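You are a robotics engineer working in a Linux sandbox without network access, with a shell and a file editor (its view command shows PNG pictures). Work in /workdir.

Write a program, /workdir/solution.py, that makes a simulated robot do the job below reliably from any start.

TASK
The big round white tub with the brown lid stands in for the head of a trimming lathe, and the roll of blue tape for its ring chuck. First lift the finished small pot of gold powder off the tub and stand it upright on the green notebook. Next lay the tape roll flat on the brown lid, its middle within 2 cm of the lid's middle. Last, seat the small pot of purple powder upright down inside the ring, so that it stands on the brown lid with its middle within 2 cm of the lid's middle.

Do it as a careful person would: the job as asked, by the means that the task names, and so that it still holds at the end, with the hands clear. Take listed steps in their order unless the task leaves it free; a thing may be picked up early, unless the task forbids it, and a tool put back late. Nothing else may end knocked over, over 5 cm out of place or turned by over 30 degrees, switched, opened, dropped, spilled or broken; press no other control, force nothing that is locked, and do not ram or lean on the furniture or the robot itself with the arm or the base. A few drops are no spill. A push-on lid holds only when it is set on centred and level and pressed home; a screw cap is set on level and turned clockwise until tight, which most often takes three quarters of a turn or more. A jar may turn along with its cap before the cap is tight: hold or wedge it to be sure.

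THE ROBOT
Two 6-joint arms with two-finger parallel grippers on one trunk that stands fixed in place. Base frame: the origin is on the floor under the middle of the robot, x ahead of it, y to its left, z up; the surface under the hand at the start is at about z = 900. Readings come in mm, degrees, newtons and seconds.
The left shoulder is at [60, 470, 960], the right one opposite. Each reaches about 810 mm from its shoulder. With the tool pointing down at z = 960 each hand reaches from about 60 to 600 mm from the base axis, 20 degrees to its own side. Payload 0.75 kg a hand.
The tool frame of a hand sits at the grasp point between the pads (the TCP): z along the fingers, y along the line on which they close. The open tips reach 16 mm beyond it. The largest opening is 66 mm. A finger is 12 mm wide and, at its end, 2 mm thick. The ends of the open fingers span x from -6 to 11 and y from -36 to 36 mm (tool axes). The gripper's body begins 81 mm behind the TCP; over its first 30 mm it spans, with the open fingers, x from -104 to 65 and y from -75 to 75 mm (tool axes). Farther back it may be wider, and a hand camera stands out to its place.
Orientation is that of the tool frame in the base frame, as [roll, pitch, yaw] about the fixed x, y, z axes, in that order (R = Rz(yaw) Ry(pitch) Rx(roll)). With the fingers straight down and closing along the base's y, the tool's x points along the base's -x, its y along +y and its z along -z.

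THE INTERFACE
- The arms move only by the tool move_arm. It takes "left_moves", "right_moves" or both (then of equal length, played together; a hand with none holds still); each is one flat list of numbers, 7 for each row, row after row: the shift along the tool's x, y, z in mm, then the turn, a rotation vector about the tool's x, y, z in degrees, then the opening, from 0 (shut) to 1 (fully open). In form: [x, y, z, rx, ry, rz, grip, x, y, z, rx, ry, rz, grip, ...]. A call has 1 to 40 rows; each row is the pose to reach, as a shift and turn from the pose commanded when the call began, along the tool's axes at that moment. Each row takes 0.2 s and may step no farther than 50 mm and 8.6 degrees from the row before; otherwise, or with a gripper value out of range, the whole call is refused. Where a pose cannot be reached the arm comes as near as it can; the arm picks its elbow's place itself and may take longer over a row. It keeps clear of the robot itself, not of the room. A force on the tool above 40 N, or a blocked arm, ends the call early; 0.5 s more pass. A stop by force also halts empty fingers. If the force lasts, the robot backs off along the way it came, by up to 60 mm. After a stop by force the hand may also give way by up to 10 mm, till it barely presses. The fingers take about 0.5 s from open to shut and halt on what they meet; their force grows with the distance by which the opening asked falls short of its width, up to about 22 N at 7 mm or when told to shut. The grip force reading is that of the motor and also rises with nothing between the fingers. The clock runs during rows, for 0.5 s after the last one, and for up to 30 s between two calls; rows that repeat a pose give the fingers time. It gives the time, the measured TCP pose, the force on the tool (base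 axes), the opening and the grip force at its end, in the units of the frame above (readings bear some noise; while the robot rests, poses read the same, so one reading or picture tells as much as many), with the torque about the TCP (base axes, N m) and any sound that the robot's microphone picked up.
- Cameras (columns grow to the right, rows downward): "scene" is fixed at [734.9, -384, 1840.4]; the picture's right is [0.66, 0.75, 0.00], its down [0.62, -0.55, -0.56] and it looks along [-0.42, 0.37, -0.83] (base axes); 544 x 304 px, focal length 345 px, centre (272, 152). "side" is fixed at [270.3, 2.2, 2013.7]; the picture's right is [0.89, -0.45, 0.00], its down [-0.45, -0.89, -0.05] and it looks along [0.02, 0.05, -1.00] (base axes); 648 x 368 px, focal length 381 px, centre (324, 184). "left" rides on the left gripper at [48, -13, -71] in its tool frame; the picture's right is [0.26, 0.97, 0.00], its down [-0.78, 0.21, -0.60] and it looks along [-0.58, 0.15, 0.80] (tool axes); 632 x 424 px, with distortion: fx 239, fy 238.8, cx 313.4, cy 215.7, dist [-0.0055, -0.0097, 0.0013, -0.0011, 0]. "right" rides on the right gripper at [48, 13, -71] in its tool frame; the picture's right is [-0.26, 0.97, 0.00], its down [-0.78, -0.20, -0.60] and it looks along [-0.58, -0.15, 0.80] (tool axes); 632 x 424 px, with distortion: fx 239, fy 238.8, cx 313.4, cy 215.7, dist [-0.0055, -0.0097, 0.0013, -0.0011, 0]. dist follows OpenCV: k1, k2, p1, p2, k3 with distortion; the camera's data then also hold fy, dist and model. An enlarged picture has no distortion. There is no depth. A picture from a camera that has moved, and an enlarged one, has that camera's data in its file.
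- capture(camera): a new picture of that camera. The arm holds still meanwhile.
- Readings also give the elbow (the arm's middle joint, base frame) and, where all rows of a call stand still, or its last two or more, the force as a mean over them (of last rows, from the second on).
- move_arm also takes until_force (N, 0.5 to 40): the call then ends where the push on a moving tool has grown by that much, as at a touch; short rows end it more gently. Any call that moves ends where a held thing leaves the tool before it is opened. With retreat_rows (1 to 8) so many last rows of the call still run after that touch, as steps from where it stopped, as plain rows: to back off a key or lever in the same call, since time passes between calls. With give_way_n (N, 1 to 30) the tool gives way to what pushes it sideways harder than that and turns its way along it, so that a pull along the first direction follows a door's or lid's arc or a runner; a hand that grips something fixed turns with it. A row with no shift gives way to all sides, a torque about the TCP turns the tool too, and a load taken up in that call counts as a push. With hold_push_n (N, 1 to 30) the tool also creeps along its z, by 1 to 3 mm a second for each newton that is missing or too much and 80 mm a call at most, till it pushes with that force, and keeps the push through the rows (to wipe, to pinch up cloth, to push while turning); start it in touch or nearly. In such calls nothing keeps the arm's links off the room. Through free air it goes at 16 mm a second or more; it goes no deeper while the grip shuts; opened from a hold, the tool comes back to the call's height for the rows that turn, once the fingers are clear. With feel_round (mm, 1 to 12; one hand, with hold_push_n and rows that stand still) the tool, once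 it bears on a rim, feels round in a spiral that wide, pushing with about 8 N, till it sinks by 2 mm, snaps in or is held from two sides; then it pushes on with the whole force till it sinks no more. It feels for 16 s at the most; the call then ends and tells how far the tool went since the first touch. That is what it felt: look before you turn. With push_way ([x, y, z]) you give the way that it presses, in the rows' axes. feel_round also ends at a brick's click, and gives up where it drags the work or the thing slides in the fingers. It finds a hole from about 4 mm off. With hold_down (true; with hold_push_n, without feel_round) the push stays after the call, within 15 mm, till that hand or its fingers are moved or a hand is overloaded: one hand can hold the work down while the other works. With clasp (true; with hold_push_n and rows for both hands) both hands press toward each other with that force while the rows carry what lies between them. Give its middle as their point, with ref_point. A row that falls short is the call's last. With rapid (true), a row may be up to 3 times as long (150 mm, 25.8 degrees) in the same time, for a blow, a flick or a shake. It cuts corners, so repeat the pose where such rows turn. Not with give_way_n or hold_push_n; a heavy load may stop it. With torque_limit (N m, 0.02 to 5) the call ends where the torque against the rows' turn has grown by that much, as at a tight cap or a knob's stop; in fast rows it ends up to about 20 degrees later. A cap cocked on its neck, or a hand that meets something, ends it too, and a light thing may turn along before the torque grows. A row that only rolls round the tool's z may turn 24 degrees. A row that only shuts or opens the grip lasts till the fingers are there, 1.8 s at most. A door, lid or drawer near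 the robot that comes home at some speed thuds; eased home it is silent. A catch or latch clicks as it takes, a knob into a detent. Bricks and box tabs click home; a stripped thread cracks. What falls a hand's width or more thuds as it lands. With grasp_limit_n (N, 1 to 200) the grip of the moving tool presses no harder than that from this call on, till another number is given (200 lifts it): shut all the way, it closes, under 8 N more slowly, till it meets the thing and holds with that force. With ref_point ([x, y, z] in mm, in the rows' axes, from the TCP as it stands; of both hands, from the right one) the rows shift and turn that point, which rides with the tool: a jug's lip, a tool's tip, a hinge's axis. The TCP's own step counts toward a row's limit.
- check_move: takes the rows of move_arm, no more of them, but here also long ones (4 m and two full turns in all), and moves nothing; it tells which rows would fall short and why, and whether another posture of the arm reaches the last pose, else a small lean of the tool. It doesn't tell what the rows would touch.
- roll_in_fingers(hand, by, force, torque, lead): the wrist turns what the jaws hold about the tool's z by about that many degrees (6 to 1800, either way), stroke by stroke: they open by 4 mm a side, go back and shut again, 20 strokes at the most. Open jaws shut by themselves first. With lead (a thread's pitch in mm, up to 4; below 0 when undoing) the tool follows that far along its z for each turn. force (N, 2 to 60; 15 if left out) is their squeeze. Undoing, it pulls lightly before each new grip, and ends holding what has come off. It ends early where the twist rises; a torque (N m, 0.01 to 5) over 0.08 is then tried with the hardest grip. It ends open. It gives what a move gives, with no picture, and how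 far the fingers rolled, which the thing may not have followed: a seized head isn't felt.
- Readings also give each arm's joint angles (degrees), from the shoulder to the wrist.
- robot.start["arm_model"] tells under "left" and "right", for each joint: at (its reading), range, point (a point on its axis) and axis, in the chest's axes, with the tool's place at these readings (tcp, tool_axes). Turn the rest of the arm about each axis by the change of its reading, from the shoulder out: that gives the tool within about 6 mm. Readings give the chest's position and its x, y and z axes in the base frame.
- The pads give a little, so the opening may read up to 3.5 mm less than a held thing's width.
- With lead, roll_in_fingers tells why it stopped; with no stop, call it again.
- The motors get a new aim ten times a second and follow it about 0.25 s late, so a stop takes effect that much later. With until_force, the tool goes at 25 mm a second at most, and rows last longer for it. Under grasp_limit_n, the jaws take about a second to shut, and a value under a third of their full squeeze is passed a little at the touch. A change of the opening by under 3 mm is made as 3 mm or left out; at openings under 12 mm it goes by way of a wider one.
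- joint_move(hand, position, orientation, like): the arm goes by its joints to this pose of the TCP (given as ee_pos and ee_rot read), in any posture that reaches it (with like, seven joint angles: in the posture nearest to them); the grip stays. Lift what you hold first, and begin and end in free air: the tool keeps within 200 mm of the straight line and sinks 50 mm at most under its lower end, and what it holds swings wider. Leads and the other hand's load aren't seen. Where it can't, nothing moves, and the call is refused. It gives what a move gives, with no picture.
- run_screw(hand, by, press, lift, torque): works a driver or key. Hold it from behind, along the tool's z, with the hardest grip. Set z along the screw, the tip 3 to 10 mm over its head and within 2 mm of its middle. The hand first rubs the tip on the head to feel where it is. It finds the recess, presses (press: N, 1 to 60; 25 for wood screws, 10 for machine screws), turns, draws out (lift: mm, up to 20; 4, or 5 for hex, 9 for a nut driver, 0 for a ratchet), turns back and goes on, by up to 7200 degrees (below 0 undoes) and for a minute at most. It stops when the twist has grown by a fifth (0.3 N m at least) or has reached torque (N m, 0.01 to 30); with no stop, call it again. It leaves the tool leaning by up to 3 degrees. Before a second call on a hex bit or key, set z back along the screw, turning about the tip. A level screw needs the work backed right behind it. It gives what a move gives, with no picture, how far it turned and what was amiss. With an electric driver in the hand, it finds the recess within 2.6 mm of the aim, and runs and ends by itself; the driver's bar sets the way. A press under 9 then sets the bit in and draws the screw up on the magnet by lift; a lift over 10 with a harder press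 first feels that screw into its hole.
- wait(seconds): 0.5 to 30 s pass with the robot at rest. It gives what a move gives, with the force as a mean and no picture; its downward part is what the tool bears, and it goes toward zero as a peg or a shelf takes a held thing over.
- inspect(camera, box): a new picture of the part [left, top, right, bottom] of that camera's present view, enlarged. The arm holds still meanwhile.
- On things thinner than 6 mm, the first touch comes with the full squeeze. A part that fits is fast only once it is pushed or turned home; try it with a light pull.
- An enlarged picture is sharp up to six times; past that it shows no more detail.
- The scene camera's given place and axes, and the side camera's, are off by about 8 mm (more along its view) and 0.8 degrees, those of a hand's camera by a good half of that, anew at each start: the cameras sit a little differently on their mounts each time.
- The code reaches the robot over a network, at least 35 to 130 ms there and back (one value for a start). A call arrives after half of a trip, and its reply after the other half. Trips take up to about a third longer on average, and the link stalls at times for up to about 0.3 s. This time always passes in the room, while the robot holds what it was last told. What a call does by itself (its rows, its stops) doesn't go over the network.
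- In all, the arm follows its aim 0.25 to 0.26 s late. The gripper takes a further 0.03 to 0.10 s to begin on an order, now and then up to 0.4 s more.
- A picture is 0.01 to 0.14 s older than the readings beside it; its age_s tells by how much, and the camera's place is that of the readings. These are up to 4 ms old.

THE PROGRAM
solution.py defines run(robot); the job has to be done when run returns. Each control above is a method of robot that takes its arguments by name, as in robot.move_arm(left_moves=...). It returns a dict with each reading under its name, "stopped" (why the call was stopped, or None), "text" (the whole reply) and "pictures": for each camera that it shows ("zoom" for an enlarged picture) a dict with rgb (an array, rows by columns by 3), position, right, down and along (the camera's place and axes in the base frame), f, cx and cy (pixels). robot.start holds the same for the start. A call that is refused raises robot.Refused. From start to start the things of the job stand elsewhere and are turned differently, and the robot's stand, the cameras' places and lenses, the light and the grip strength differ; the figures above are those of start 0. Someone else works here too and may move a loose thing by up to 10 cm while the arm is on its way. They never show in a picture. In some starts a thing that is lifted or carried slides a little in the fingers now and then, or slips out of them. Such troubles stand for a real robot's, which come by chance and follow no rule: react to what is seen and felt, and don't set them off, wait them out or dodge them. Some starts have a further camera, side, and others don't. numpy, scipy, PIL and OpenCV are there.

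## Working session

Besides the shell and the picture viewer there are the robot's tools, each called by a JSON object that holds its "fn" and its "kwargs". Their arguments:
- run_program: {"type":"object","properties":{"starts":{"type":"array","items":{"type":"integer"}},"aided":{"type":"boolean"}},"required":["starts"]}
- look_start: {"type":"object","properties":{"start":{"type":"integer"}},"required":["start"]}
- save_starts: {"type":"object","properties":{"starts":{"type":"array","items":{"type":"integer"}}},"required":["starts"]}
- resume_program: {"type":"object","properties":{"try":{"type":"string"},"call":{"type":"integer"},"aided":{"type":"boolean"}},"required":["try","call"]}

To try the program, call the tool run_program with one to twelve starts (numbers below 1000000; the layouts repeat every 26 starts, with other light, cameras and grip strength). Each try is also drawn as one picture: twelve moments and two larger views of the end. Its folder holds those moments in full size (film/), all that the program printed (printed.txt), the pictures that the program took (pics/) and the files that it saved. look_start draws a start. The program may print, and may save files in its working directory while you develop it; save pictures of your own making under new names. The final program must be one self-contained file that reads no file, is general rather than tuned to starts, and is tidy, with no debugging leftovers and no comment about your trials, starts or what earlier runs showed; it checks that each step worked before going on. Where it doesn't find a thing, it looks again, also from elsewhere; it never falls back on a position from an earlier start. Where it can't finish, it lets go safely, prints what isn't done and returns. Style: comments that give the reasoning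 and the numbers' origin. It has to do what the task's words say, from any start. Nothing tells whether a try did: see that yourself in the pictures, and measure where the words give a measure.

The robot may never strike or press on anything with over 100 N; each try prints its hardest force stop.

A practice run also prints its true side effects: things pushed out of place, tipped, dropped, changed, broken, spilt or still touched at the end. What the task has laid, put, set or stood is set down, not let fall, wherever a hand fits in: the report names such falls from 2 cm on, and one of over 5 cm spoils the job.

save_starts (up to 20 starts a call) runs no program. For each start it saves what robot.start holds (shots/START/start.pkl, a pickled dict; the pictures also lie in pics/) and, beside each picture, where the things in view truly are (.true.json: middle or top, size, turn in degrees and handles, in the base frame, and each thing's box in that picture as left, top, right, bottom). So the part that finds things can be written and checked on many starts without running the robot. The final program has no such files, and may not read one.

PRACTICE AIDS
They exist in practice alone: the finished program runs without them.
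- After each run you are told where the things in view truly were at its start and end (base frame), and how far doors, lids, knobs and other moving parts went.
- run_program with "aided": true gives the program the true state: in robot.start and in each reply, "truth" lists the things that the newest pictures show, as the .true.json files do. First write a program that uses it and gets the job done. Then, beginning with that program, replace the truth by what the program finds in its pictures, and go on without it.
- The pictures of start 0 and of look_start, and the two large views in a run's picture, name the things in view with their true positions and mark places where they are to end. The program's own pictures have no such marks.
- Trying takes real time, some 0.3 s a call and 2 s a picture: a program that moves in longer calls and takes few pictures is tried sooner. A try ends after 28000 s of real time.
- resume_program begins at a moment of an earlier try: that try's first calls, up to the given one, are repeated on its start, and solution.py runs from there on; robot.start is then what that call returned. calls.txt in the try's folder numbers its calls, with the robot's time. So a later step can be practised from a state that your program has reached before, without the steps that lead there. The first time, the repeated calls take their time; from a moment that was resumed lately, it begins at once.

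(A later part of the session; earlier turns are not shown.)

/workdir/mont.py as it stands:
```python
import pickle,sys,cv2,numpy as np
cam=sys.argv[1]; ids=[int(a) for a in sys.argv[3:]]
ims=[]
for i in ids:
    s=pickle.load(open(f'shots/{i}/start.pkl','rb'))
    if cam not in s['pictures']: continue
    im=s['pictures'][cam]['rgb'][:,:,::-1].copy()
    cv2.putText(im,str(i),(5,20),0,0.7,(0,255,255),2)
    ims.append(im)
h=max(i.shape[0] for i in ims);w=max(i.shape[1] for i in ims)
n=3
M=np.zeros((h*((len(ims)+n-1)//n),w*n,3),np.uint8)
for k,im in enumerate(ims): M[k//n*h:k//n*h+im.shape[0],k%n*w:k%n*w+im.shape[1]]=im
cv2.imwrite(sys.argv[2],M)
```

View /tmp/m1.png

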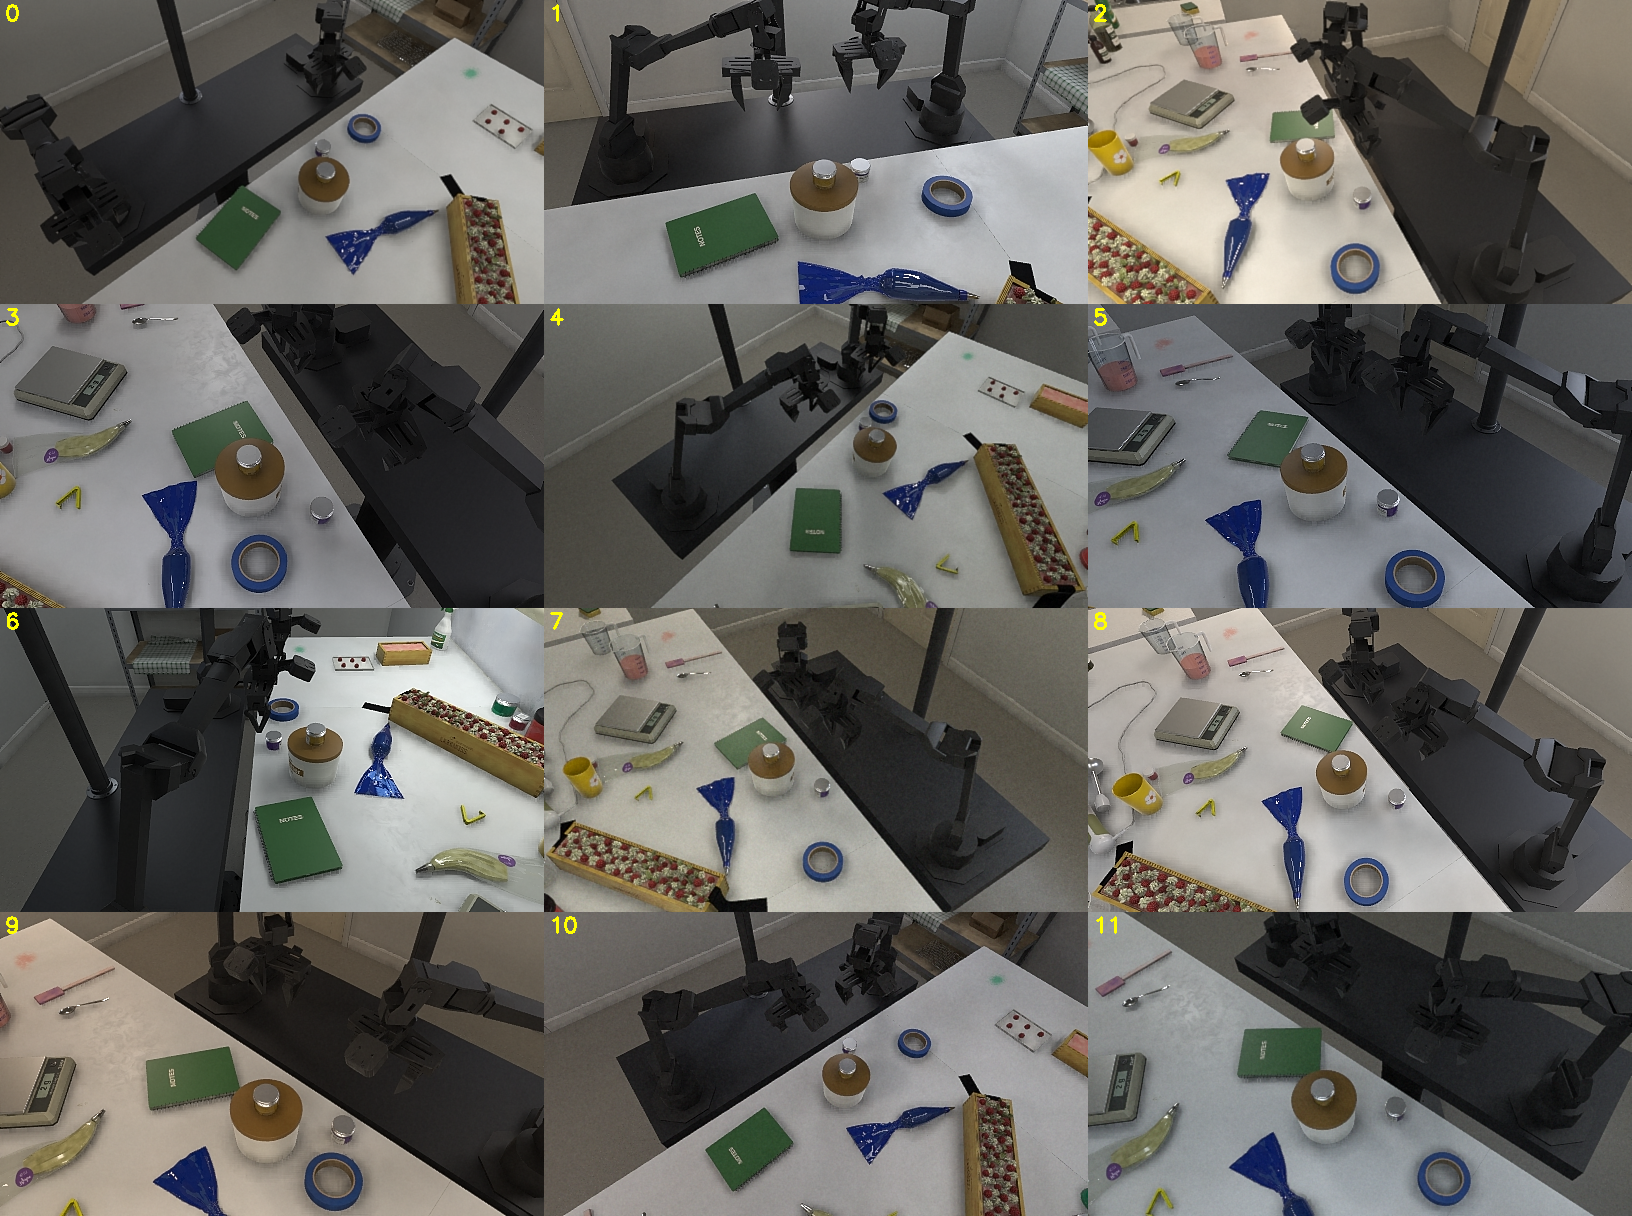

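View /tmp/m2.png

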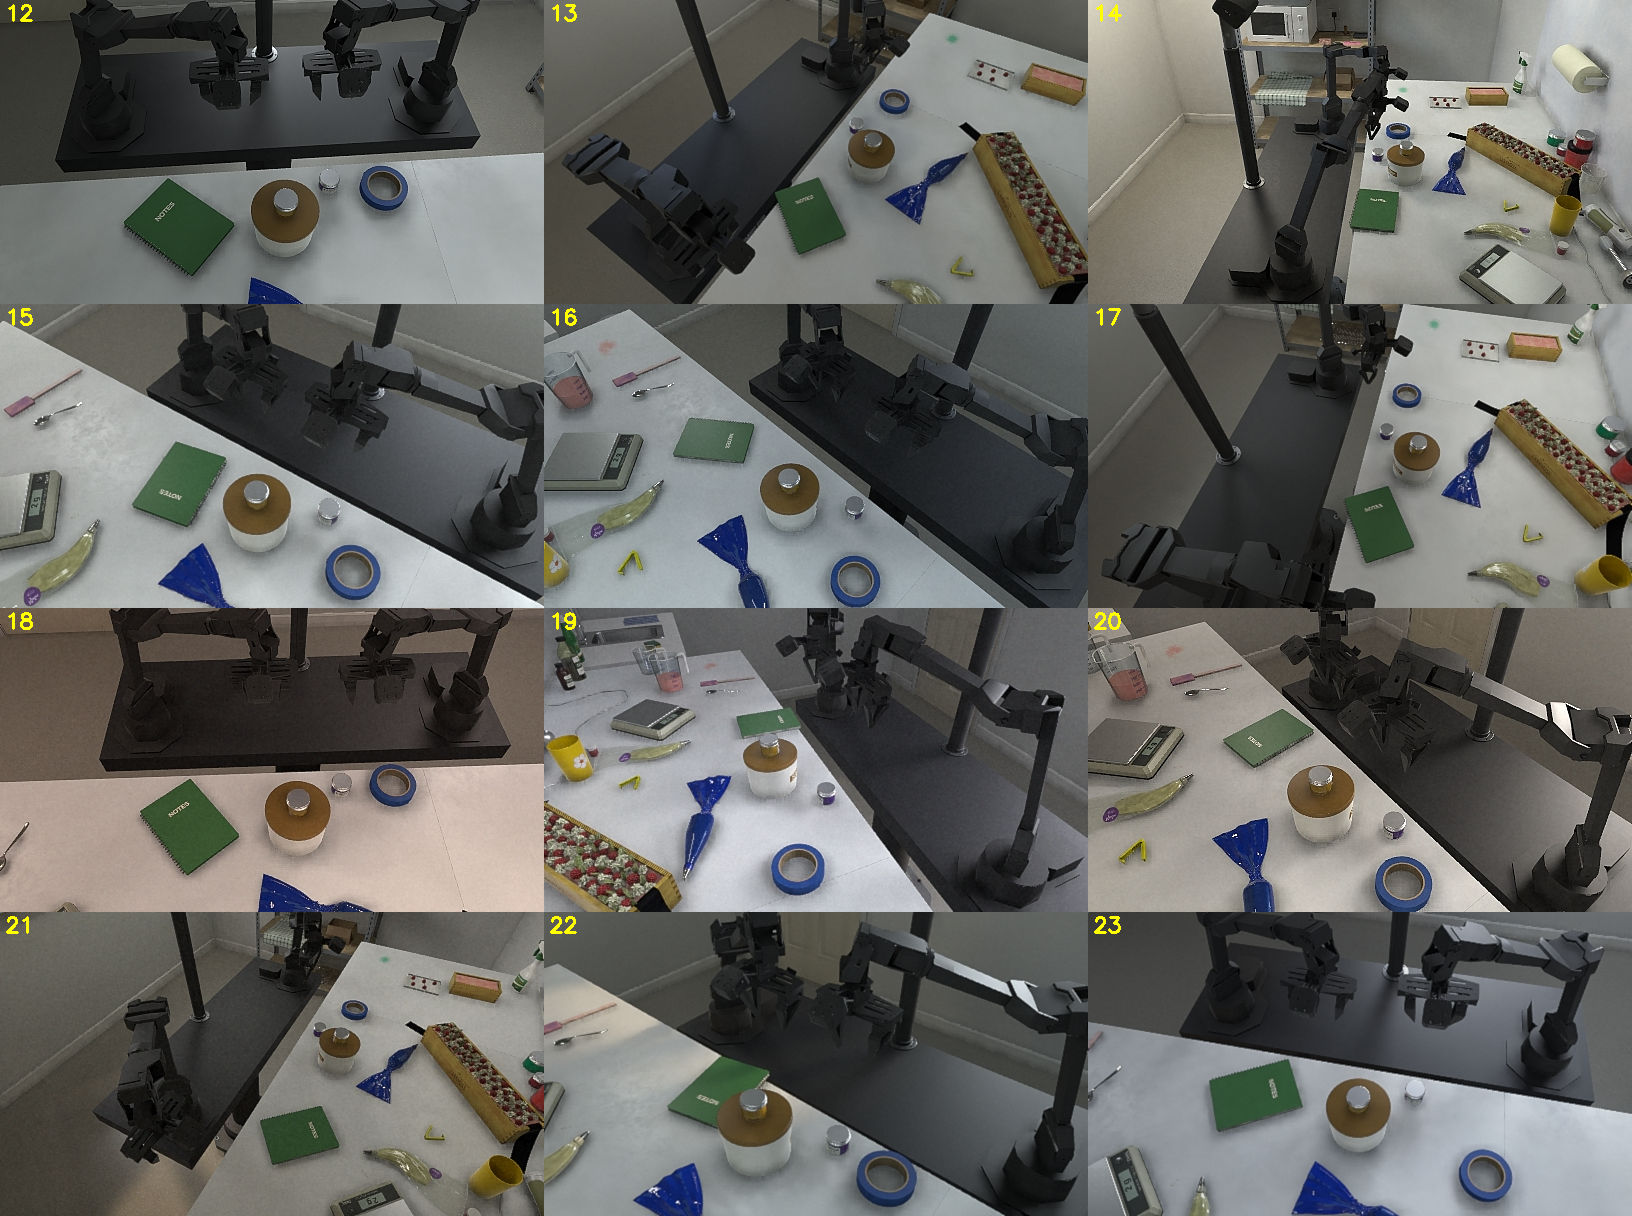

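```bash
cd /workdir; python3 mont.py side /tmp/m1.png 0 1 2 3 4 5 6 7 8 9 10 11; python3 mont.py left /tmp/m2.png 1 2 3 4 5 6 7 8 9; python3 -c "
import pickle,numpy as np
for i in range(40):
    s=pickle.load(open(f'shots/{i}/start.pkl','rb'))
    p=s['pictures']
    print(i,np.round(p['side']['position']),p['side']['rgb'].shape,p['side']['f'],'|',p['scene']['f'],p['scene']['rgb'].shape,'|',p['left']['f'],p['left']['rgb'].shape,p['left'].get('dist'),p['left'].get('model'), s['left_ee_rot'],s['right_ee_rot'], s['left_opening'])
"
```

```text
0 [2.700e+02 2.000e+00 2.014e+03] (368, 648, 3) 381.4 | 345.3 (304, 544, 3) | 239.0 (424, 632, 3) [-0.0055 -0.0097  0.0013 -0.0011  0.    ] radial [179.5, -0.4, 179.9] [179.9, -0.4, 179.8] 65.9
1 [ 605.  127. 1913.] (368, 648, 3) 505.5 | 412.1 (304, 544, 3) | 239.0 (424, 632, 3) [-0.0055 -0.0097  0.0013 -0.0011  0.    ] radial [179.4, -0.4, 179.9] [-179.5, -0.2, -179.9] 65.9
2 [ 586.  -29. 1925.] (368, 648, 3) 505.5 | 344.2 (304, 544, 3) | 239.0 (424, 632, 3) [-0.0055 -0.0097  0.0013 -0.0011  0.    ] radial [179.6, -0.5, 179.9] [-179.4, -0.3, -180.0] 66.0
3 [ 695. -218. 2180.] (368, 648, 3) 505.5 | 403.2 (304, 544, 3) | 239.0 (424, 632, 3) [-0.0055 -0.0097  0.0013 -0.0011  0.    ] radial [179.4, -0.4, -180.0] [-179.5, -0.4, -179.9] 66.1
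4 [ 587.   77. 1973.] (368, 648, 3) 505.5 | 289.4 (304, 544, 3) | 239.0 (424, 632, 3) [-0.0055 -0.0097  0.0013 -0.0011  0.    ] radial [179.5, -0.4, 180.0] [-179.4, -0.3, -179.9] 66.0
5 [ 371.  -69. 1992.] (368, 648, 3) 505.5 | 417.6 (304, 544, 3) | 239.0 (424, 632, 3) [-0.0055 -0.0097  0.0013 -0.0011  0.    ] radial [179.4, -0.2, -180.0] [-179.4, -0.3, 180.0] 66.0
6 [ 494.   66. 1950.] (368, 648, 3) 505.5 | 349.4 (304, 544, 3) | 239.0 (424, 632, 3) [-0.0055 -0.0097  0.0013 -0.0011  0.    ] radial [179.5, -0.3, -179.9] [-179.3, -0.4, -179.9] 66.0
7 [ 535. -131. 1920.] (368, 648, 3) 364.1 | 417.6 (304, 544, 3) | 239.0 (424, 632, 3) [-0.0055 -0.0097  0.0013 -0.0011  0.    ] radial [179.3, -0.3, 179.9] [-179.3, -0.3, 180.0] 66.0
8 [ 416.  -88. 1961.] (368, 648, 3) 406.1 | 319.4 (304, 544, 3) | 239.0 (424, 632, 3) [-0.0055 -0.0097  0.0013 -0.0011  0.    ] radial [179.4, -0.3, 180.0] [-179.4, -0.3, 180.0] 66.1
9 [ 640. -429. 2187.] (368, 648, 3) 505.5 | 417.6 (304, 544, 3) | 239.0 (424, 632, 3) [-0.0055 -0.0097  0.0013 -0.0011  0.    ] radial [179.5, -0.3, 179.9] [-179.5, -0.3, 179.9] 65.9
10 [   7.   -6. 1956.] (368, 648, 3) 505.5 | 313.6 (304, 544, 3) | 239.0 (424, 632, 3) [-0.0055 -0.0097  0.0013 -0.0011  0.    ] radial [179.4, -0.3, 179.9] [-179.4, -0.2, 180.0] 66.0
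11 [ 438. -158. 1940.] (368, 648, 3) 374.9 | 417.6 (304, 544, 3) | 239.0 (424, 632, 3) [-0.0055 -0.0097  0.0013 -0.0011  0.    ] radial [179.6, -0.3, -180.0] [-179.3, -0.3, -180.0] 66.0
12 [ 605. -386. 2250.] (368, 648, 3) 505.5 | 417.6 (304, 544, 3) | 239.0 (424, 632, 3) [-0.0055 -0.0097  0.0013 -0.0011  0.    ] radial [179.4, -0.4, -180.0] [-179.4, -0.2, -179.9] 66.0
13 [ 562.   68. 1976.] (368, 648, 3) 505.5 | 321.7 (304, 544, 3) | 239.0 (424, 632, 3) [-0.0055 -0.0097  0.0013 -0.0011  0.    ] radial [179.6, -0.3, 179.9] [-180.0, -0.4, 179.8] 66.0
14 [ 444.  178. 1934.] (368, 648, 3) 371.5 | 417.6 (304, 544, 3) | 239.0 (424, 632, 3) [-0.0055 -0.0097  0.0013 -0.0011  0.    ] radial [179.6, -0.4, 179.9] [-179.3, -0.4, -179.9] 66.0
15 [ 372. -151. 1930.] (368, 648, 3) 368.1 | 417.6 (304, 544, 3) | 239.0 (424, 632, 3) [-0.0055 -0.0097  0.0013 -0.0011  0.    ] radial [179.5, -0.3, 179.9] [-179.4, -0.2, 180.0] 66.0
16 [ 664. -330. 1939.] (368, 648, 3) 361.8 | 376.1 (304, 544, 3) | 239.0 (424, 632, 3) [-0.0055 -0.0097  0.0013 -0.0011  0.    ] radial [179.4, -0.3, 180.0] [-179.4, -0.2, 180.0] 66.0
17 [ 653.   89. 1960.] (368, 648, 3) 505.5 | 322.4 (304, 544, 3) | 239.0 (424, 632, 3) [-0.0055 -0.0097  0.0013 -0.0011  0.    ] radial [179.5, -0.4, 179.8] [-179.9, -0.4, -180.0] 66.0
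18 [ 304.   30. 1991.] (368, 648, 3) 424.4 | 417.6 (304, 544, 3) | 239.0 (424, 632, 3) [-0.0055 -0.0097  0.0013 -0.0011  0.    ] radial [179.4, -0.2, 180.0] [-179.5, -0.3, -179.9] 65.9
19 [ 613.  -34. 1954.] (368, 648, 3) 505.5 | 337.0 (304, 544, 3) | 239.0 (424, 632, 3) [-0.0055 -0.0097  0.0013 -0.0011  0.    ] radial [179.5, -0.3, 179.9] [-179.5, -0.3, -179.9] 66.0
20 [ 539.  -23. 1947.] (368, 648, 3) 505.5 | 397.6 (304, 544, 3) | 239.0 (424, 632, 3) [-0.0055 -0.0097  0.0013 -0.0011  0.    ] radial [179.6, -0.4, 180.0] [-179.3, -0.3, -179.9] 66.1
21 [ 517.  164. 2011.] (368, 648, 3) 423.5 | 303.8 (304, 544, 3) | 239.0 (424, 632, 3) [-0.0055 -0.0097  0.0013 -0.0011  0.    ] radial [179.4, -0.5, 179.9] [178.9, -1.2, -180.0] 66.1
22 [ 419.  -23. 1922.] (368, 648, 3) 495.5 | 417.6 (304, 544, 3) | 239.0 (424, 632, 3) [-0.0055 -0.0097  0.0013 -0.0011  0.    ] radial [179.5, -0.4, 179.9] [-179.3, -0.3, -179.9] 65.9
23 [ 263. -189. 1970.] (368, 648, 3) 347.2 | 413.5 (304, 544, 3) | 239.0 (424, 632, 3) [-0.0055 -0.0097  0.0013 -0.0011  0.    ] radial [179.4, -0.4, 179.9] [-179.3, -0.4, 180.0] 66.0
24 [ 239. -199. 1928.] (368, 648, 3) 395.1 | 417.6 (304, 544, 3) | 239.0 (424, 632, 3) [-0.0055 -0.0097  0.0013 -0.0011  0.    ] radial [179.5, -0.3, -180.0] [-179.4, -0.2, -180.0] 66.0
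25 [ 499.  -50. 1982.] (368, 648, 3) 405.4 | 417.6 (304, 544, 3) | 239.0 (424, 632, 3) [-0.0055 -0.0097  0.0013 -0.0011  0.    ] radial [179.5, -0.4, 179.8] [-179.5, -0.3, 180.0] 66.0
26 [ 514.  -91. 1942.] (368, 648, 3) 435.9 | 370.0 (304, 544, 3) | 239.0 (424, 632, 3) [-0.0055 -0.0097  0.0013 -0.0011  0.    ] radial [179.4, -0.4, 179.9] [-179.3, -0.3, -179.9] 65.9
27 [ 372.  -78. 1961.] (368, 648, 3) 457.0 | 417.6 (304, 544, 3) | 239.0 (424, 632, 3) [-0.0055 -0.0097  0.0013 -0.0011  0.    ] radial [179.4, -0.4, 179.9] [-179.4, -0.4, -179.9] 66.0
28 [ 392.    7. 1969.] (368, 648, 3) 371.4 | 328.0 (304, 544, 3) | 239.0 (424, 632, 3) [-0.0055 -0.0097  0.0013 -0.0011  0.    ] radial [179.7, -0.4, 180.0] [-179.4, -0.3, -179.9] 65.9
29 [ 164. -190. 1836.] (368, 648, 3) 505.5 | 417.6 (304, 544, 3) | 239.0 (424, 632, 3) [-0.0055 -0.0097  0.0013 -0.0011  0.    ] radial [179.4, -0.4, 179.9] [-179.5, -0.3, -179.9] 66.0
30 [ 370. -230. 1980.] (368, 648, 3) 371.8 | 390.8 (304, 544, 3) | 239.0 (424, 632, 3) [-0.0055 -0.0097  0.0013 -0.0011  0.    ] radial [179.6, -0.4, 180.0] [-179.4, -0.3, 180.0] 66.0
31 [ 341. -123. 1989.] (368, 648, 3) 337.1 | 417.6 (304, 544, 3) | 239.0 (424, 632, 3) [-0.0055 -0.0097  0.0013 -0.0011  0.    ] radial [179.4, -0.3, 180.0] [-179.4, -0.3, 180.0] 66.0
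32 [ 559.   -3. 1932.] (368, 648, 3) 505.5 | 417.6 (304, 544, 3) | 239.0 (424, 632, 3) [-0.0055 -0.0097  0.0013 -0.0011  0.    ] radial [179.5, -0.4, 180.0] [-179.4, -0.4, -179.9] 66.1
33 [ 567. -167. 1902.] (368, 648, 3) 367.4 | 375.4 (304, 544, 3) | 239.0 (424, 632, 3) [-0.0055 -0.0097  0.0013 -0.0011  0.    ] radial [179.4, -0.3, 179.9] [-179.4, -0.3, -180.0] 65.9
34 [ 505. -143. 1943.] (368, 648, 3) 364.6 | 408.8 (304, 544, 3) | 239.0 (424, 632, 3) [-0.0055 -0.0097  0.0013 -0.0011  0.    ] radial [179.5, -0.2, 180.0] [-179.3, -0.4, 180.0] 66.0
35 [ 335.  312. 2220.] (368, 648, 3) 505.5 | 323.9 (304, 544, 3) | 239.0 (424, 632, 3) [-0.0055 -0.0097  0.0013 -0.0011  0.    ] radial [179.5, -0.3, 179.9] [-179.4, -0.3, 180.0] 65.9
36 [ 521.  -39. 1989.] (368, 648, 3) 505.5 | 340.0 (304, 544, 3) | 239.0 (424, 632, 3) [-0.0055 -0.0097  0.0013 -0.0011  0.    ] radial [179.4, -0.3, 179.9] [-179.4, -0.2, 179.9] 66.0
37 [ 468.  -31. 1959.] (368, 648, 3) 505.5 | 417.6 (304, 544, 3) | 239.0 (424, 632, 3) [-0.0055 -0.0097  0.0013 -0.0011  0.    ] radial [179.5, -0.3, -180.0] [-179.3, -0.3, -180.0] 65.9
38 [ 647.  -71. 1929.] (368, 648, 3) 505.5 | 417.6 (304, 544, 3) | 239.0 (424, 632, 3) [-0.0055 -0.0097  0.0013 -0.0011  0.    ] radial [179.4, -0.3, 180.0] [-179.4, -0.3, 180.0] 66.0
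39 [ 193. -300. 1970.] (368, 648, 3) 391.9 | 331.9 (304, 544, 3) | 239.0 (424, 632, 3) [-0.0055 -0.0097  0.0013 -0.0011  0.    ] radial [179.6, -0.3, 179.9] [180.0, -0.4, 179.8] 65.9
```

View /tmp/m1.png

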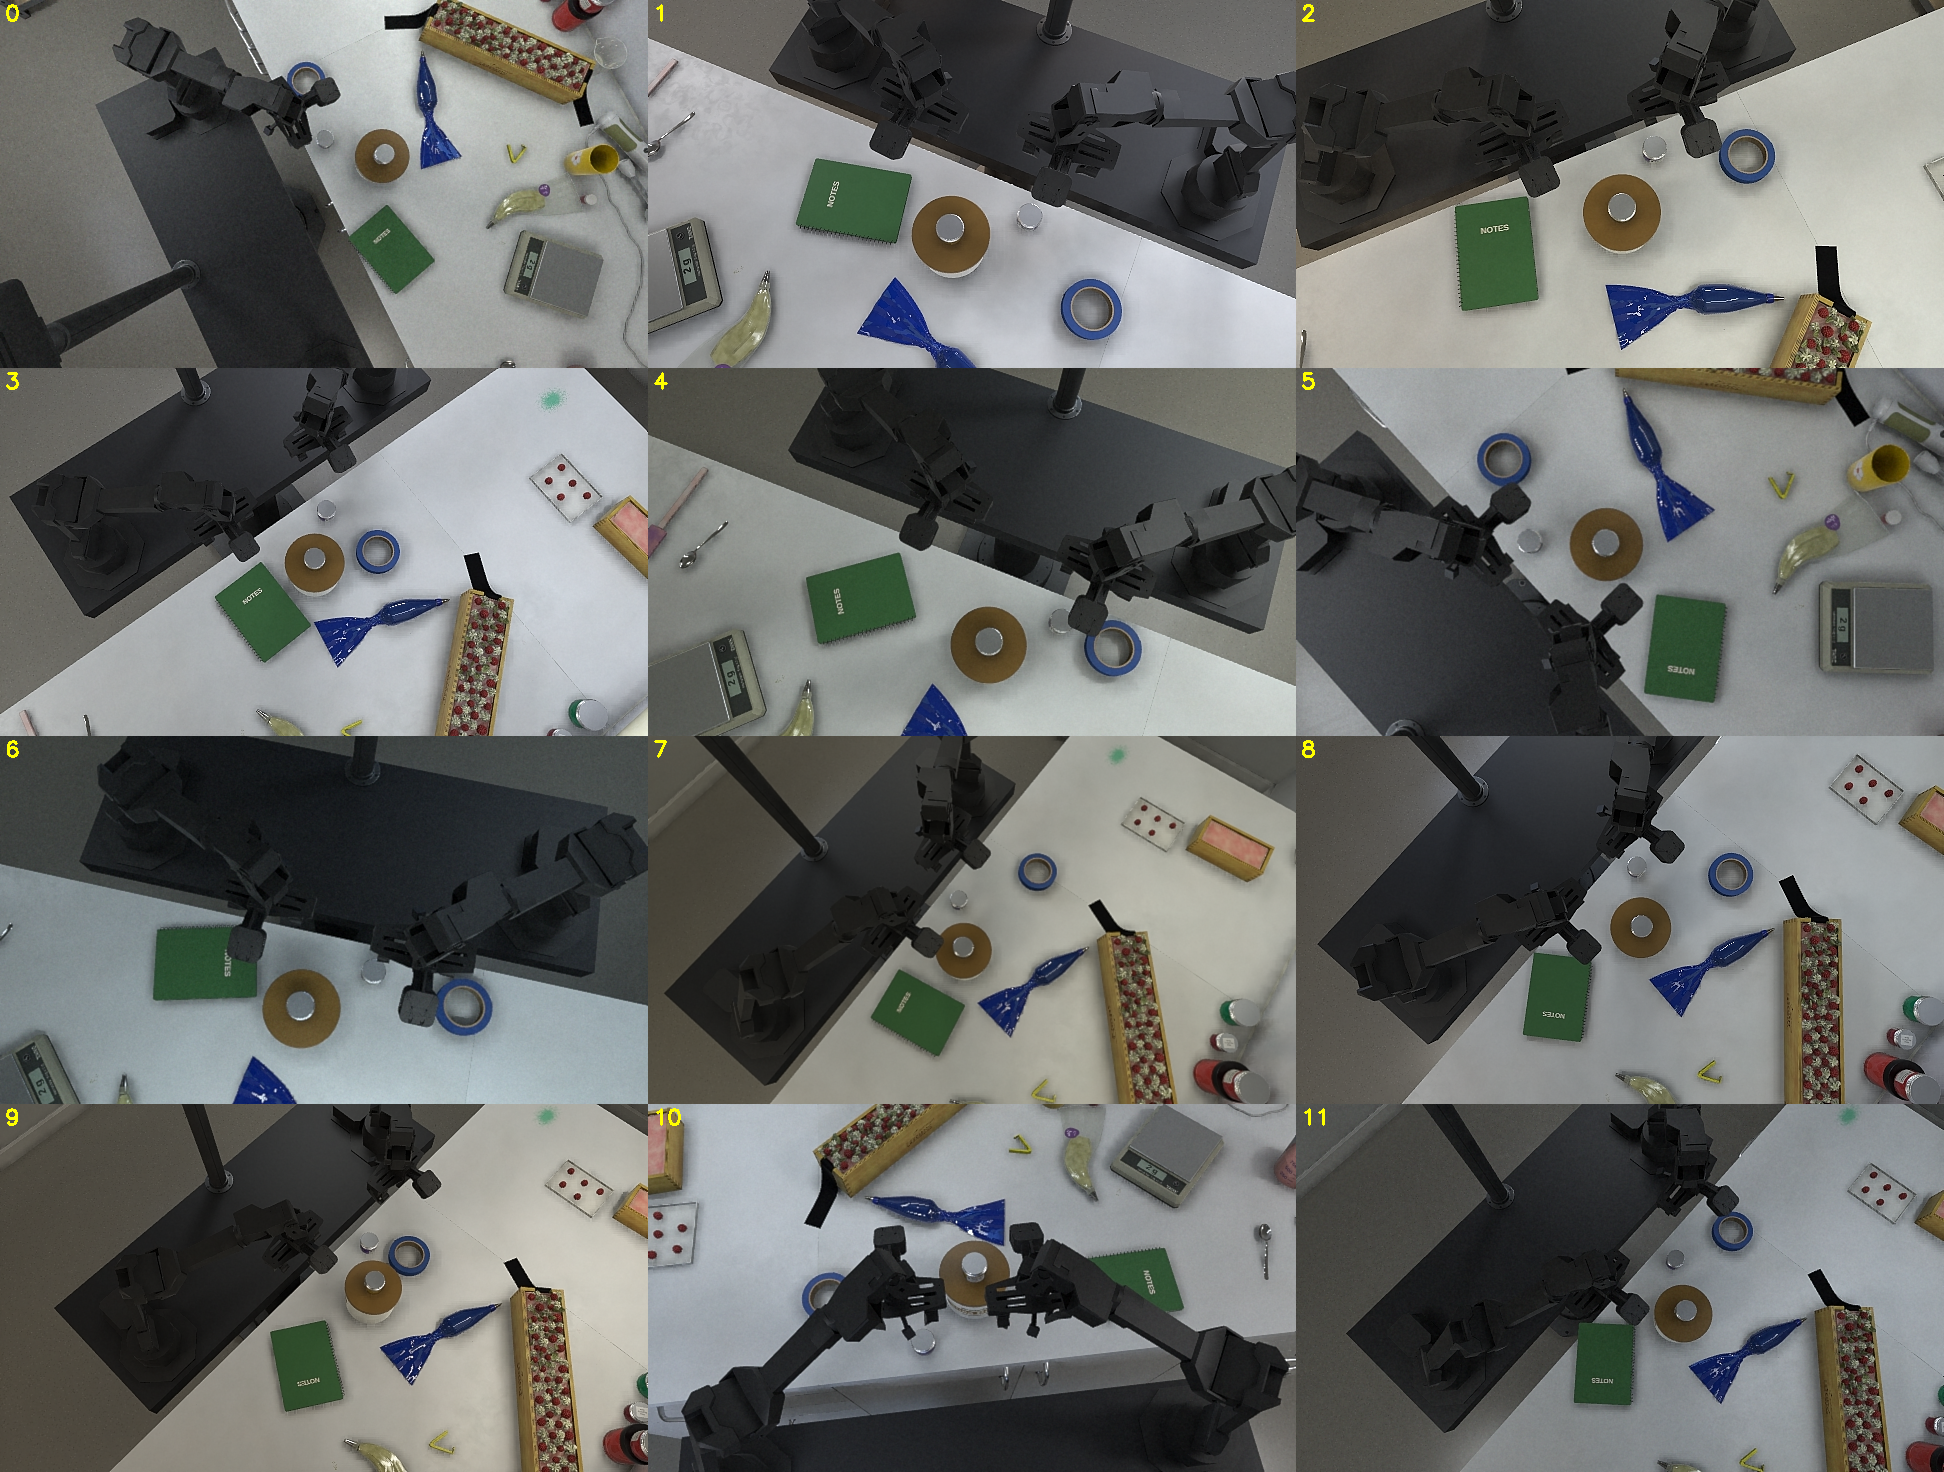

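View /tmp/m2.png

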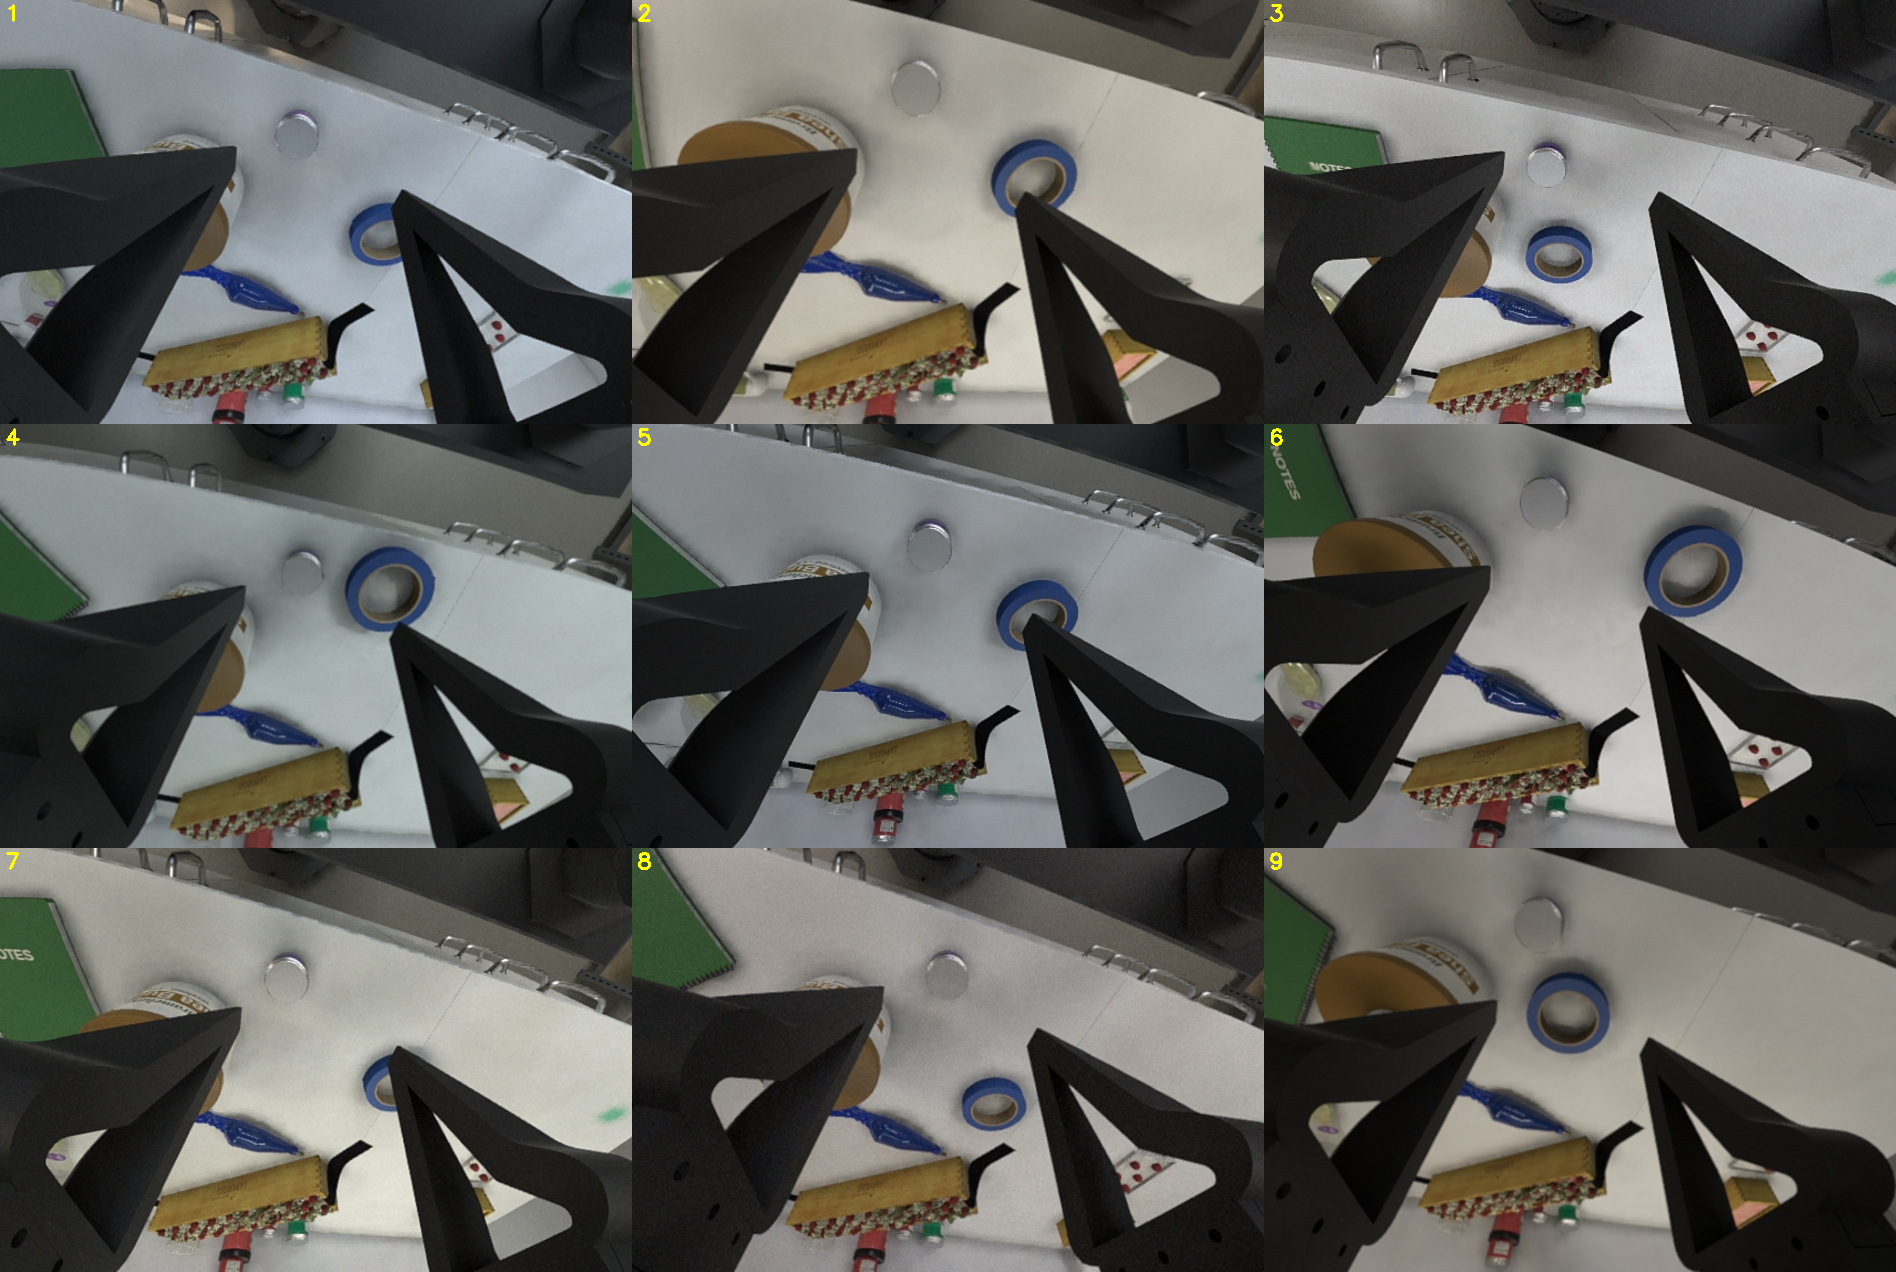

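```bash
cd /workdir; mkdir -p dev; cat > dev/kin.py <<'E'
import pickle,numpy as np
from scipy.spatial.transform import Rotation as Rot
s=pickle.load(open('shots/0/start.pkl','rb'))
m=s['arm_model']['right']
P=np.array(m['point']); print('upper',np.linalg.norm(P[3]-P[1]),'fore',np.linalg.norm(P[5]-P[3]),'hand',np.linalg.norm(np.array(m['tcp'])-P[5]))
def fk(m,q):
    R=np.eye(3);t=np.zeros(3);pts=[]
    for at,p,a,qi in zip(m['at'],m['point'],m['axis'],q):
        a=np.array(a);p=np.array(p)
        pts.append(R@p+t)
        if not a.any(): continue
        r=Rot.from_rotvec(a/np.linalg.norm(a)*np.radians(qi-at)).as_matrix()
        t=R@(p-r@p)+t;R=R@r
    return R@np.array(m['tcp'])+t,R@np.array(m['tool_axes']).T,pts
for e in (2,10,20,30,40,90,140,170,178):
    q=list(m['at']);q[3]=e
    p,R,pts=fk(m,q);print(e,np.linalg.norm(pts[5]-pts[1]))
print(fk(m,[0,0,0,90,0,0,0]))
E
python3 dev/kin.py
cat > solution.py <<'E'
import numpy as np, pickle
from scipy.spatial.transform import Rotation as Rot
SH={'left':np.array([60,470,960.]),'right':np.array([60,-470,960.])}
def rmat(rpy): return Rot.from_euler('xyz',rpy,degrees=True).as_matrix()
def tool(az,lean,flip=False):
    R=Rot.from_euler('z',az,degrees=True).as_matrix()@Rot.from_euler('y',-lean,degrees=True).as_matrix()@np.diag([-1,1,-1.])
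    return R@np.diag([-1,-1,1.]) if flip else R
class A:
    def __init__(s,robot): s.r=robot; s.last=robot.start; s.log=[]
    def pose(s,h): return np.array(s.last[h+'_ee_pos']),rmat(s.last[h+'_ee_rot'])
    def go(s,h,p,R,g=1,step=30,hold=1,**kw):
        p0,R0=s.pose(h); d=R0.T@(np.array(p)-p0); w=Rot.from_matrix(R0.T@R).as_rotvec(degrees=True)
        n=int(max(1,np.ceil(np.linalg.norm(d)/step),np.ceil(np.linalg.norm(w)/7)))
        rows=[[*(d*k/n),*(w*k/n),g] for k in range(1,n+1)]
        rows+=[rows[-1]]*hold
        s.last=s.r.move_arm(**{h+'_moves':[float(v) for r in rows for v in r]},**kw)
        p1,R1=s.pose(h)
        print(h,'go',np.round(p,1),'err',np.round(p1-p,1),np.round(Rot.from_matrix(R1@R.T).as_rotvec(degrees=True),1),'F',s.last[h+'_wrist_force'],'q',s.last[h+'_joint angles'],s.last['stopped'],s.last[h+'_opening'],list(s.last.get('pictures',{})),s.last['clock'])
        return s.last
def run(robot):
    a=A(robot)
    T=robot.start['truth']
    print(type(T), T if not isinstance(T,list) else T[0])
    th=T if isinstance(T,list) else T['things']
    tub=[np.array(t['centre']) for t in th if t['name']=='shea butter tub'][0]
    h='right'
    d=tub-SH[h]; az=np.degrees(np.arctan2(d[1],d[0])); u=d*[1,1,0]/np.linalg.norm(d[:2])
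    R=tool(az,40)
    top=np.array([tub[0],tub[1],1045])
    r=a.go(h,top-u*120+[0,0,100],R); print(r['text'])
    a.go(h,top-u*120+[0,0,100],R)
    r=robot.capture(camera=h); print(r['text']); print(r.keys())
    a.go(h,top-R[:,2]*70,R)
    a.go(h,top-R[:,2]*70,R)
    robot.capture(camera=h)
    a.go(h,top-R[:,2]*45,R)
    robot.capture(camera=h)
    r=robot.inspect(camera='scene',box=[250,120,400,240]); print(r['text']); print({k:(v.shape if k=='rgb' else v) for k,v in r['pictures']['zoom'].items()})
    a.go(h,top-u*120+[0,0,100],R)
    R1=tool(az+20,40)@Rot.from_euler('z',90,degrees=True).as_matrix()
    a.go(h,top-u*120+[0,0,100],R1)
    R=tool(az-20,40,True)
    a.go(h,top-u*120+[0,0,100],R)
    a.go(h,top-u*120+[0,0,100],R)
    robot.capture(camera=h)
    a.go(h,top-R[:,2]*70,R)
    a.go(h,top-R[:,2]*70,R)
    robot.capture(camera=h)
    a.go(h,top-R[:,2]*45,R)
    robot.capture(camera=h)
    r=robot.inspect(camera='scene',box=[250,120,400,240])
E
```

```text
upper 305.80987557631295 fore 300.00616660328836 hand 199.70445663529898
2 603.8535788600408
10 605.7813442949681
20 604.0414271815713
30 597.7048178118533
40 586.8197554304376
90 468.237645134957
140 261.9428978465586
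170 111.72389008842612
178 70.00750135249157
(array([ 619.23863568, -469.97848286,  300.06335471]), array([[ 6.83784546e-04,  1.07644673e-04,  1.00001952e+00],
       [ 8.58993147e-04,  1.00000463e+00, -2.69121843e-05],
       [-1.00002374e+00,  8.52750484e-04,  7.80456246e-04]]), [array([  60. , -470. ,  -48.1]), array([  60., -470.,    0.]), array([  60., -470.,    0.]), array([ 119.52804866, -470.05022317,  299.96014552]), array([ 319.54276954, -470.05222436,  299.99791123]), array([ 419.5342151 , -470.05325389,  299.96939455]), array([ 524.23670959, -469.97140259,  300.00020145])])
```

{"fn": "run_program", "kwargs": {"starts": [0], "aided": true}}

```text
start 0: the program ran to its end; ended at 20 s after 20 calls; force stops 0; side effects: none; picture: runs/003_start0/film.png
truly, at the start (base frame, mm): small mica jar middle [460.0, 50.0, 1030.0], turned -90.0 degrees; notebook middle [378.0, -197.0, 906.0], turned 14.0 degrees; masking tape middle [377.0, 348.0, 912.0], turned -137.0 degrees; shea butter tub middle [460.0, 50.0, 955.0], turned -90.0 degrees; small mica jar middle [350.0, 170.0, 920.0], turned 90.0 degrees; jar lid middle [350.0, 170.0, 937.0], turned 90.0 degrees; jar lid middle [460.0, 50.0, 1047.0], turned -90.0 degrees; teaspoon middle [480.0, -620.0, 907.0], turned -15.0 degrees; silicone spatula middle [438.0, -730.0, 904.0], turned -6.0 degrees; tare key middle [662.0, -449.0, 935.0], slid to -0.0 (shut 0.0, open 2.0); blue piping bag middle [663.0, 117.0, 914.0]
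truly, at the end (base frame, mm): small mica jar middle [460.0, 50.0, 1030.0], turned -90.0 degrees; notebook middle [378.0, -197.0, 906.0], turned 14.0 degrees; masking tape middle [377.0, 348.0, 912.0], turned -137.0 degrees; shea butter tub middle [460.0, 50.0, 955.0], turned -90.0 degrees; small mica jar middle [350.0, 170.0, 920.0], turned 90.0 degrees; jar lid middle [460.0, 50.0, 1047.0], turned -90.0 degrees; jar lid middle [350.0, 170.0, 937.0], turned 90.0 degrees; blue piping bag middle [663.0, 117.0, 914.0]; star nozzle middle [669.0, -260.0, 909.0], turned -163.0 degrees
truly, parts that move: tare key slides from 0 (shut) to 2 (open) mm: -0 at the start, -0 to -0 on the way, -0 at the end; yellow clip bar turns from 0 (shut) to 60 (open) degrees: 52 at the start, 52 to 52 on the way, 52 at the end
39.9]
right_ee_rot: [-179.2, 39.0, -127.4]
right_wrist_force: [-8.0, -11.2, -5.5]
right_torque: [-0.34, 0.18, -0.02]
right_opening: 65.9
right_grip_force: 0.0
right_joint angles: [52.3, 11.0, 0.0, 69.1, -0.6, 60.9, 0.0]
right_elbow: [131.1, -379.0, 1243.0]
right joints allow a turn about the tool's z of: [170.0, -170.0]
chest position: [-0.1, 0.1, 959.9]
chest axes: [[1.0, 0.0, 0.0], [0.0, 1.0, 0.0], [0.0, 0.0, 1.0]]
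right go [ 386.8  -45.1 1145. ] err [ 0.8  3.3 -3.4] [-0.2 -0.1  0.2] F [3.7, 6.3, 6.0] q [52.6, 11.0, 0.0, 69.1, -0.1, 60.1, -0.1] None 65.9 [] 5.0
taken
dict_keys(['stopped', 'text', 'taken', 'truth', 'pictures'])
right go [ 432.6   14.3 1098.6] err [-6.  -2.5  4.8] [ 0.1 -0.3  0.3] F [-14.0, -18.6, -9.7] q [52.7, 24.9, 0.0, 55.8, -0.1, 59.1, -0.1] None 65.9 [] 6.4
right go [ 432.6   14.3 1098.6] err [-1.6  0.7  0.6] [ 0.3 -0.1 -0. ] F [-16.2, -18.0, -10.4] q [52.6, 26.1, 0.0, 54.6, 0.0, 59.0, 0.2] None 65.9 [] 7.4
right go [ 442.4   27.1 1079.5] err [ 0.9  0.8 -1.6] [-0.3  0.3 -0.1] F [-16.3, -18.8, -9.3] q [52.4, 30.7, 0.0, 50.9, 0.1, 58.9, 0.0] None 65.9 [] 8.4
2.53 times; it has an f, cx and cy of its own
{'position': array([ 734.9, -384. , 1840.4]), 'right': array([0.6585, 0.7526, 0.    ]), 'down': array([ 0.6246, -0.5465, -0.5578]), 'along': array([-0.4198,  0.3673, -0.8299]), 'f': 874.8, 'cx': 137.7, 'cy': 81.1, 'age_s': 0.102, 'rgb': (304, 544, 3)}
right go [ 386.8  -45.1 1145. ] err [  5.2   6.  -13.9] [-0.9  0.7 -0. ] F [12.8, 15.9, 6.7] q [52.4, 12.3, 0.0, 68.9, 0.0, 60.0, 0.0] None 65.9 [] 10.1
right go [ 386.8  -45.1 1145. ] err [-0.1 -2.   2.7] [ 0.3 -0.1  0.2] F [6.4, 8.3, 3.0] q [46.1, 12.2, 0.0, 66.4, 18.5, 65.4, 61.2] None 65.9 [] 13.1
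right go [ 386.8  -45.1 1145. ] err [-3.4 -5.   7.4] [ -9.1 -12.8  25.7] F [-5.7, -10.2, -9.8] q [56.1, 7.0, 0.0, 74.6, -12.1, 55.1, 175.1] None 65.9 [] 16.4
right go [ 386.8  -45.1 1145. ] err [-3.1 -5.   9.2] [ -8.7 -12.7  25.4] F [-7.0, -11.5, -9.8] q [56.1, 7.0, 0.0, 74.3, -12.1, 55.2, 175.5] None 65.9 [] 17.2
right go [ 422.    25.9 1098.6] err [-36.8 -75.9  59.1] [ -8.2 -12.5  25.3] F [-10.1, -14.1, -11.0] q [55.8, 7.2, 0.0, 73.5, -11.4, 55.6, 175.2] None 65.9 [] 18.0
right go [ 422.    25.9 1098.6] err [-35.1 -74.7  57.2] [ -8.3 -12.   25.1] F [-10.2, -13.5, -10.3] q [55.6, 7.9, 0.0, 72.7, -11.1, 56.1, 175.2] None 65.9 [] 18.8
right go [ 435.6   34.5 1079.5] err [-47.1 -82.7  74.7] [ -8.  -11.5  24.8] F [-9.3, -12.4, -8.0] q [55.4, 8.2, 0.0, 72.4, -10.8, 56.2, 175.5] None 65.9 [] 19.6
```

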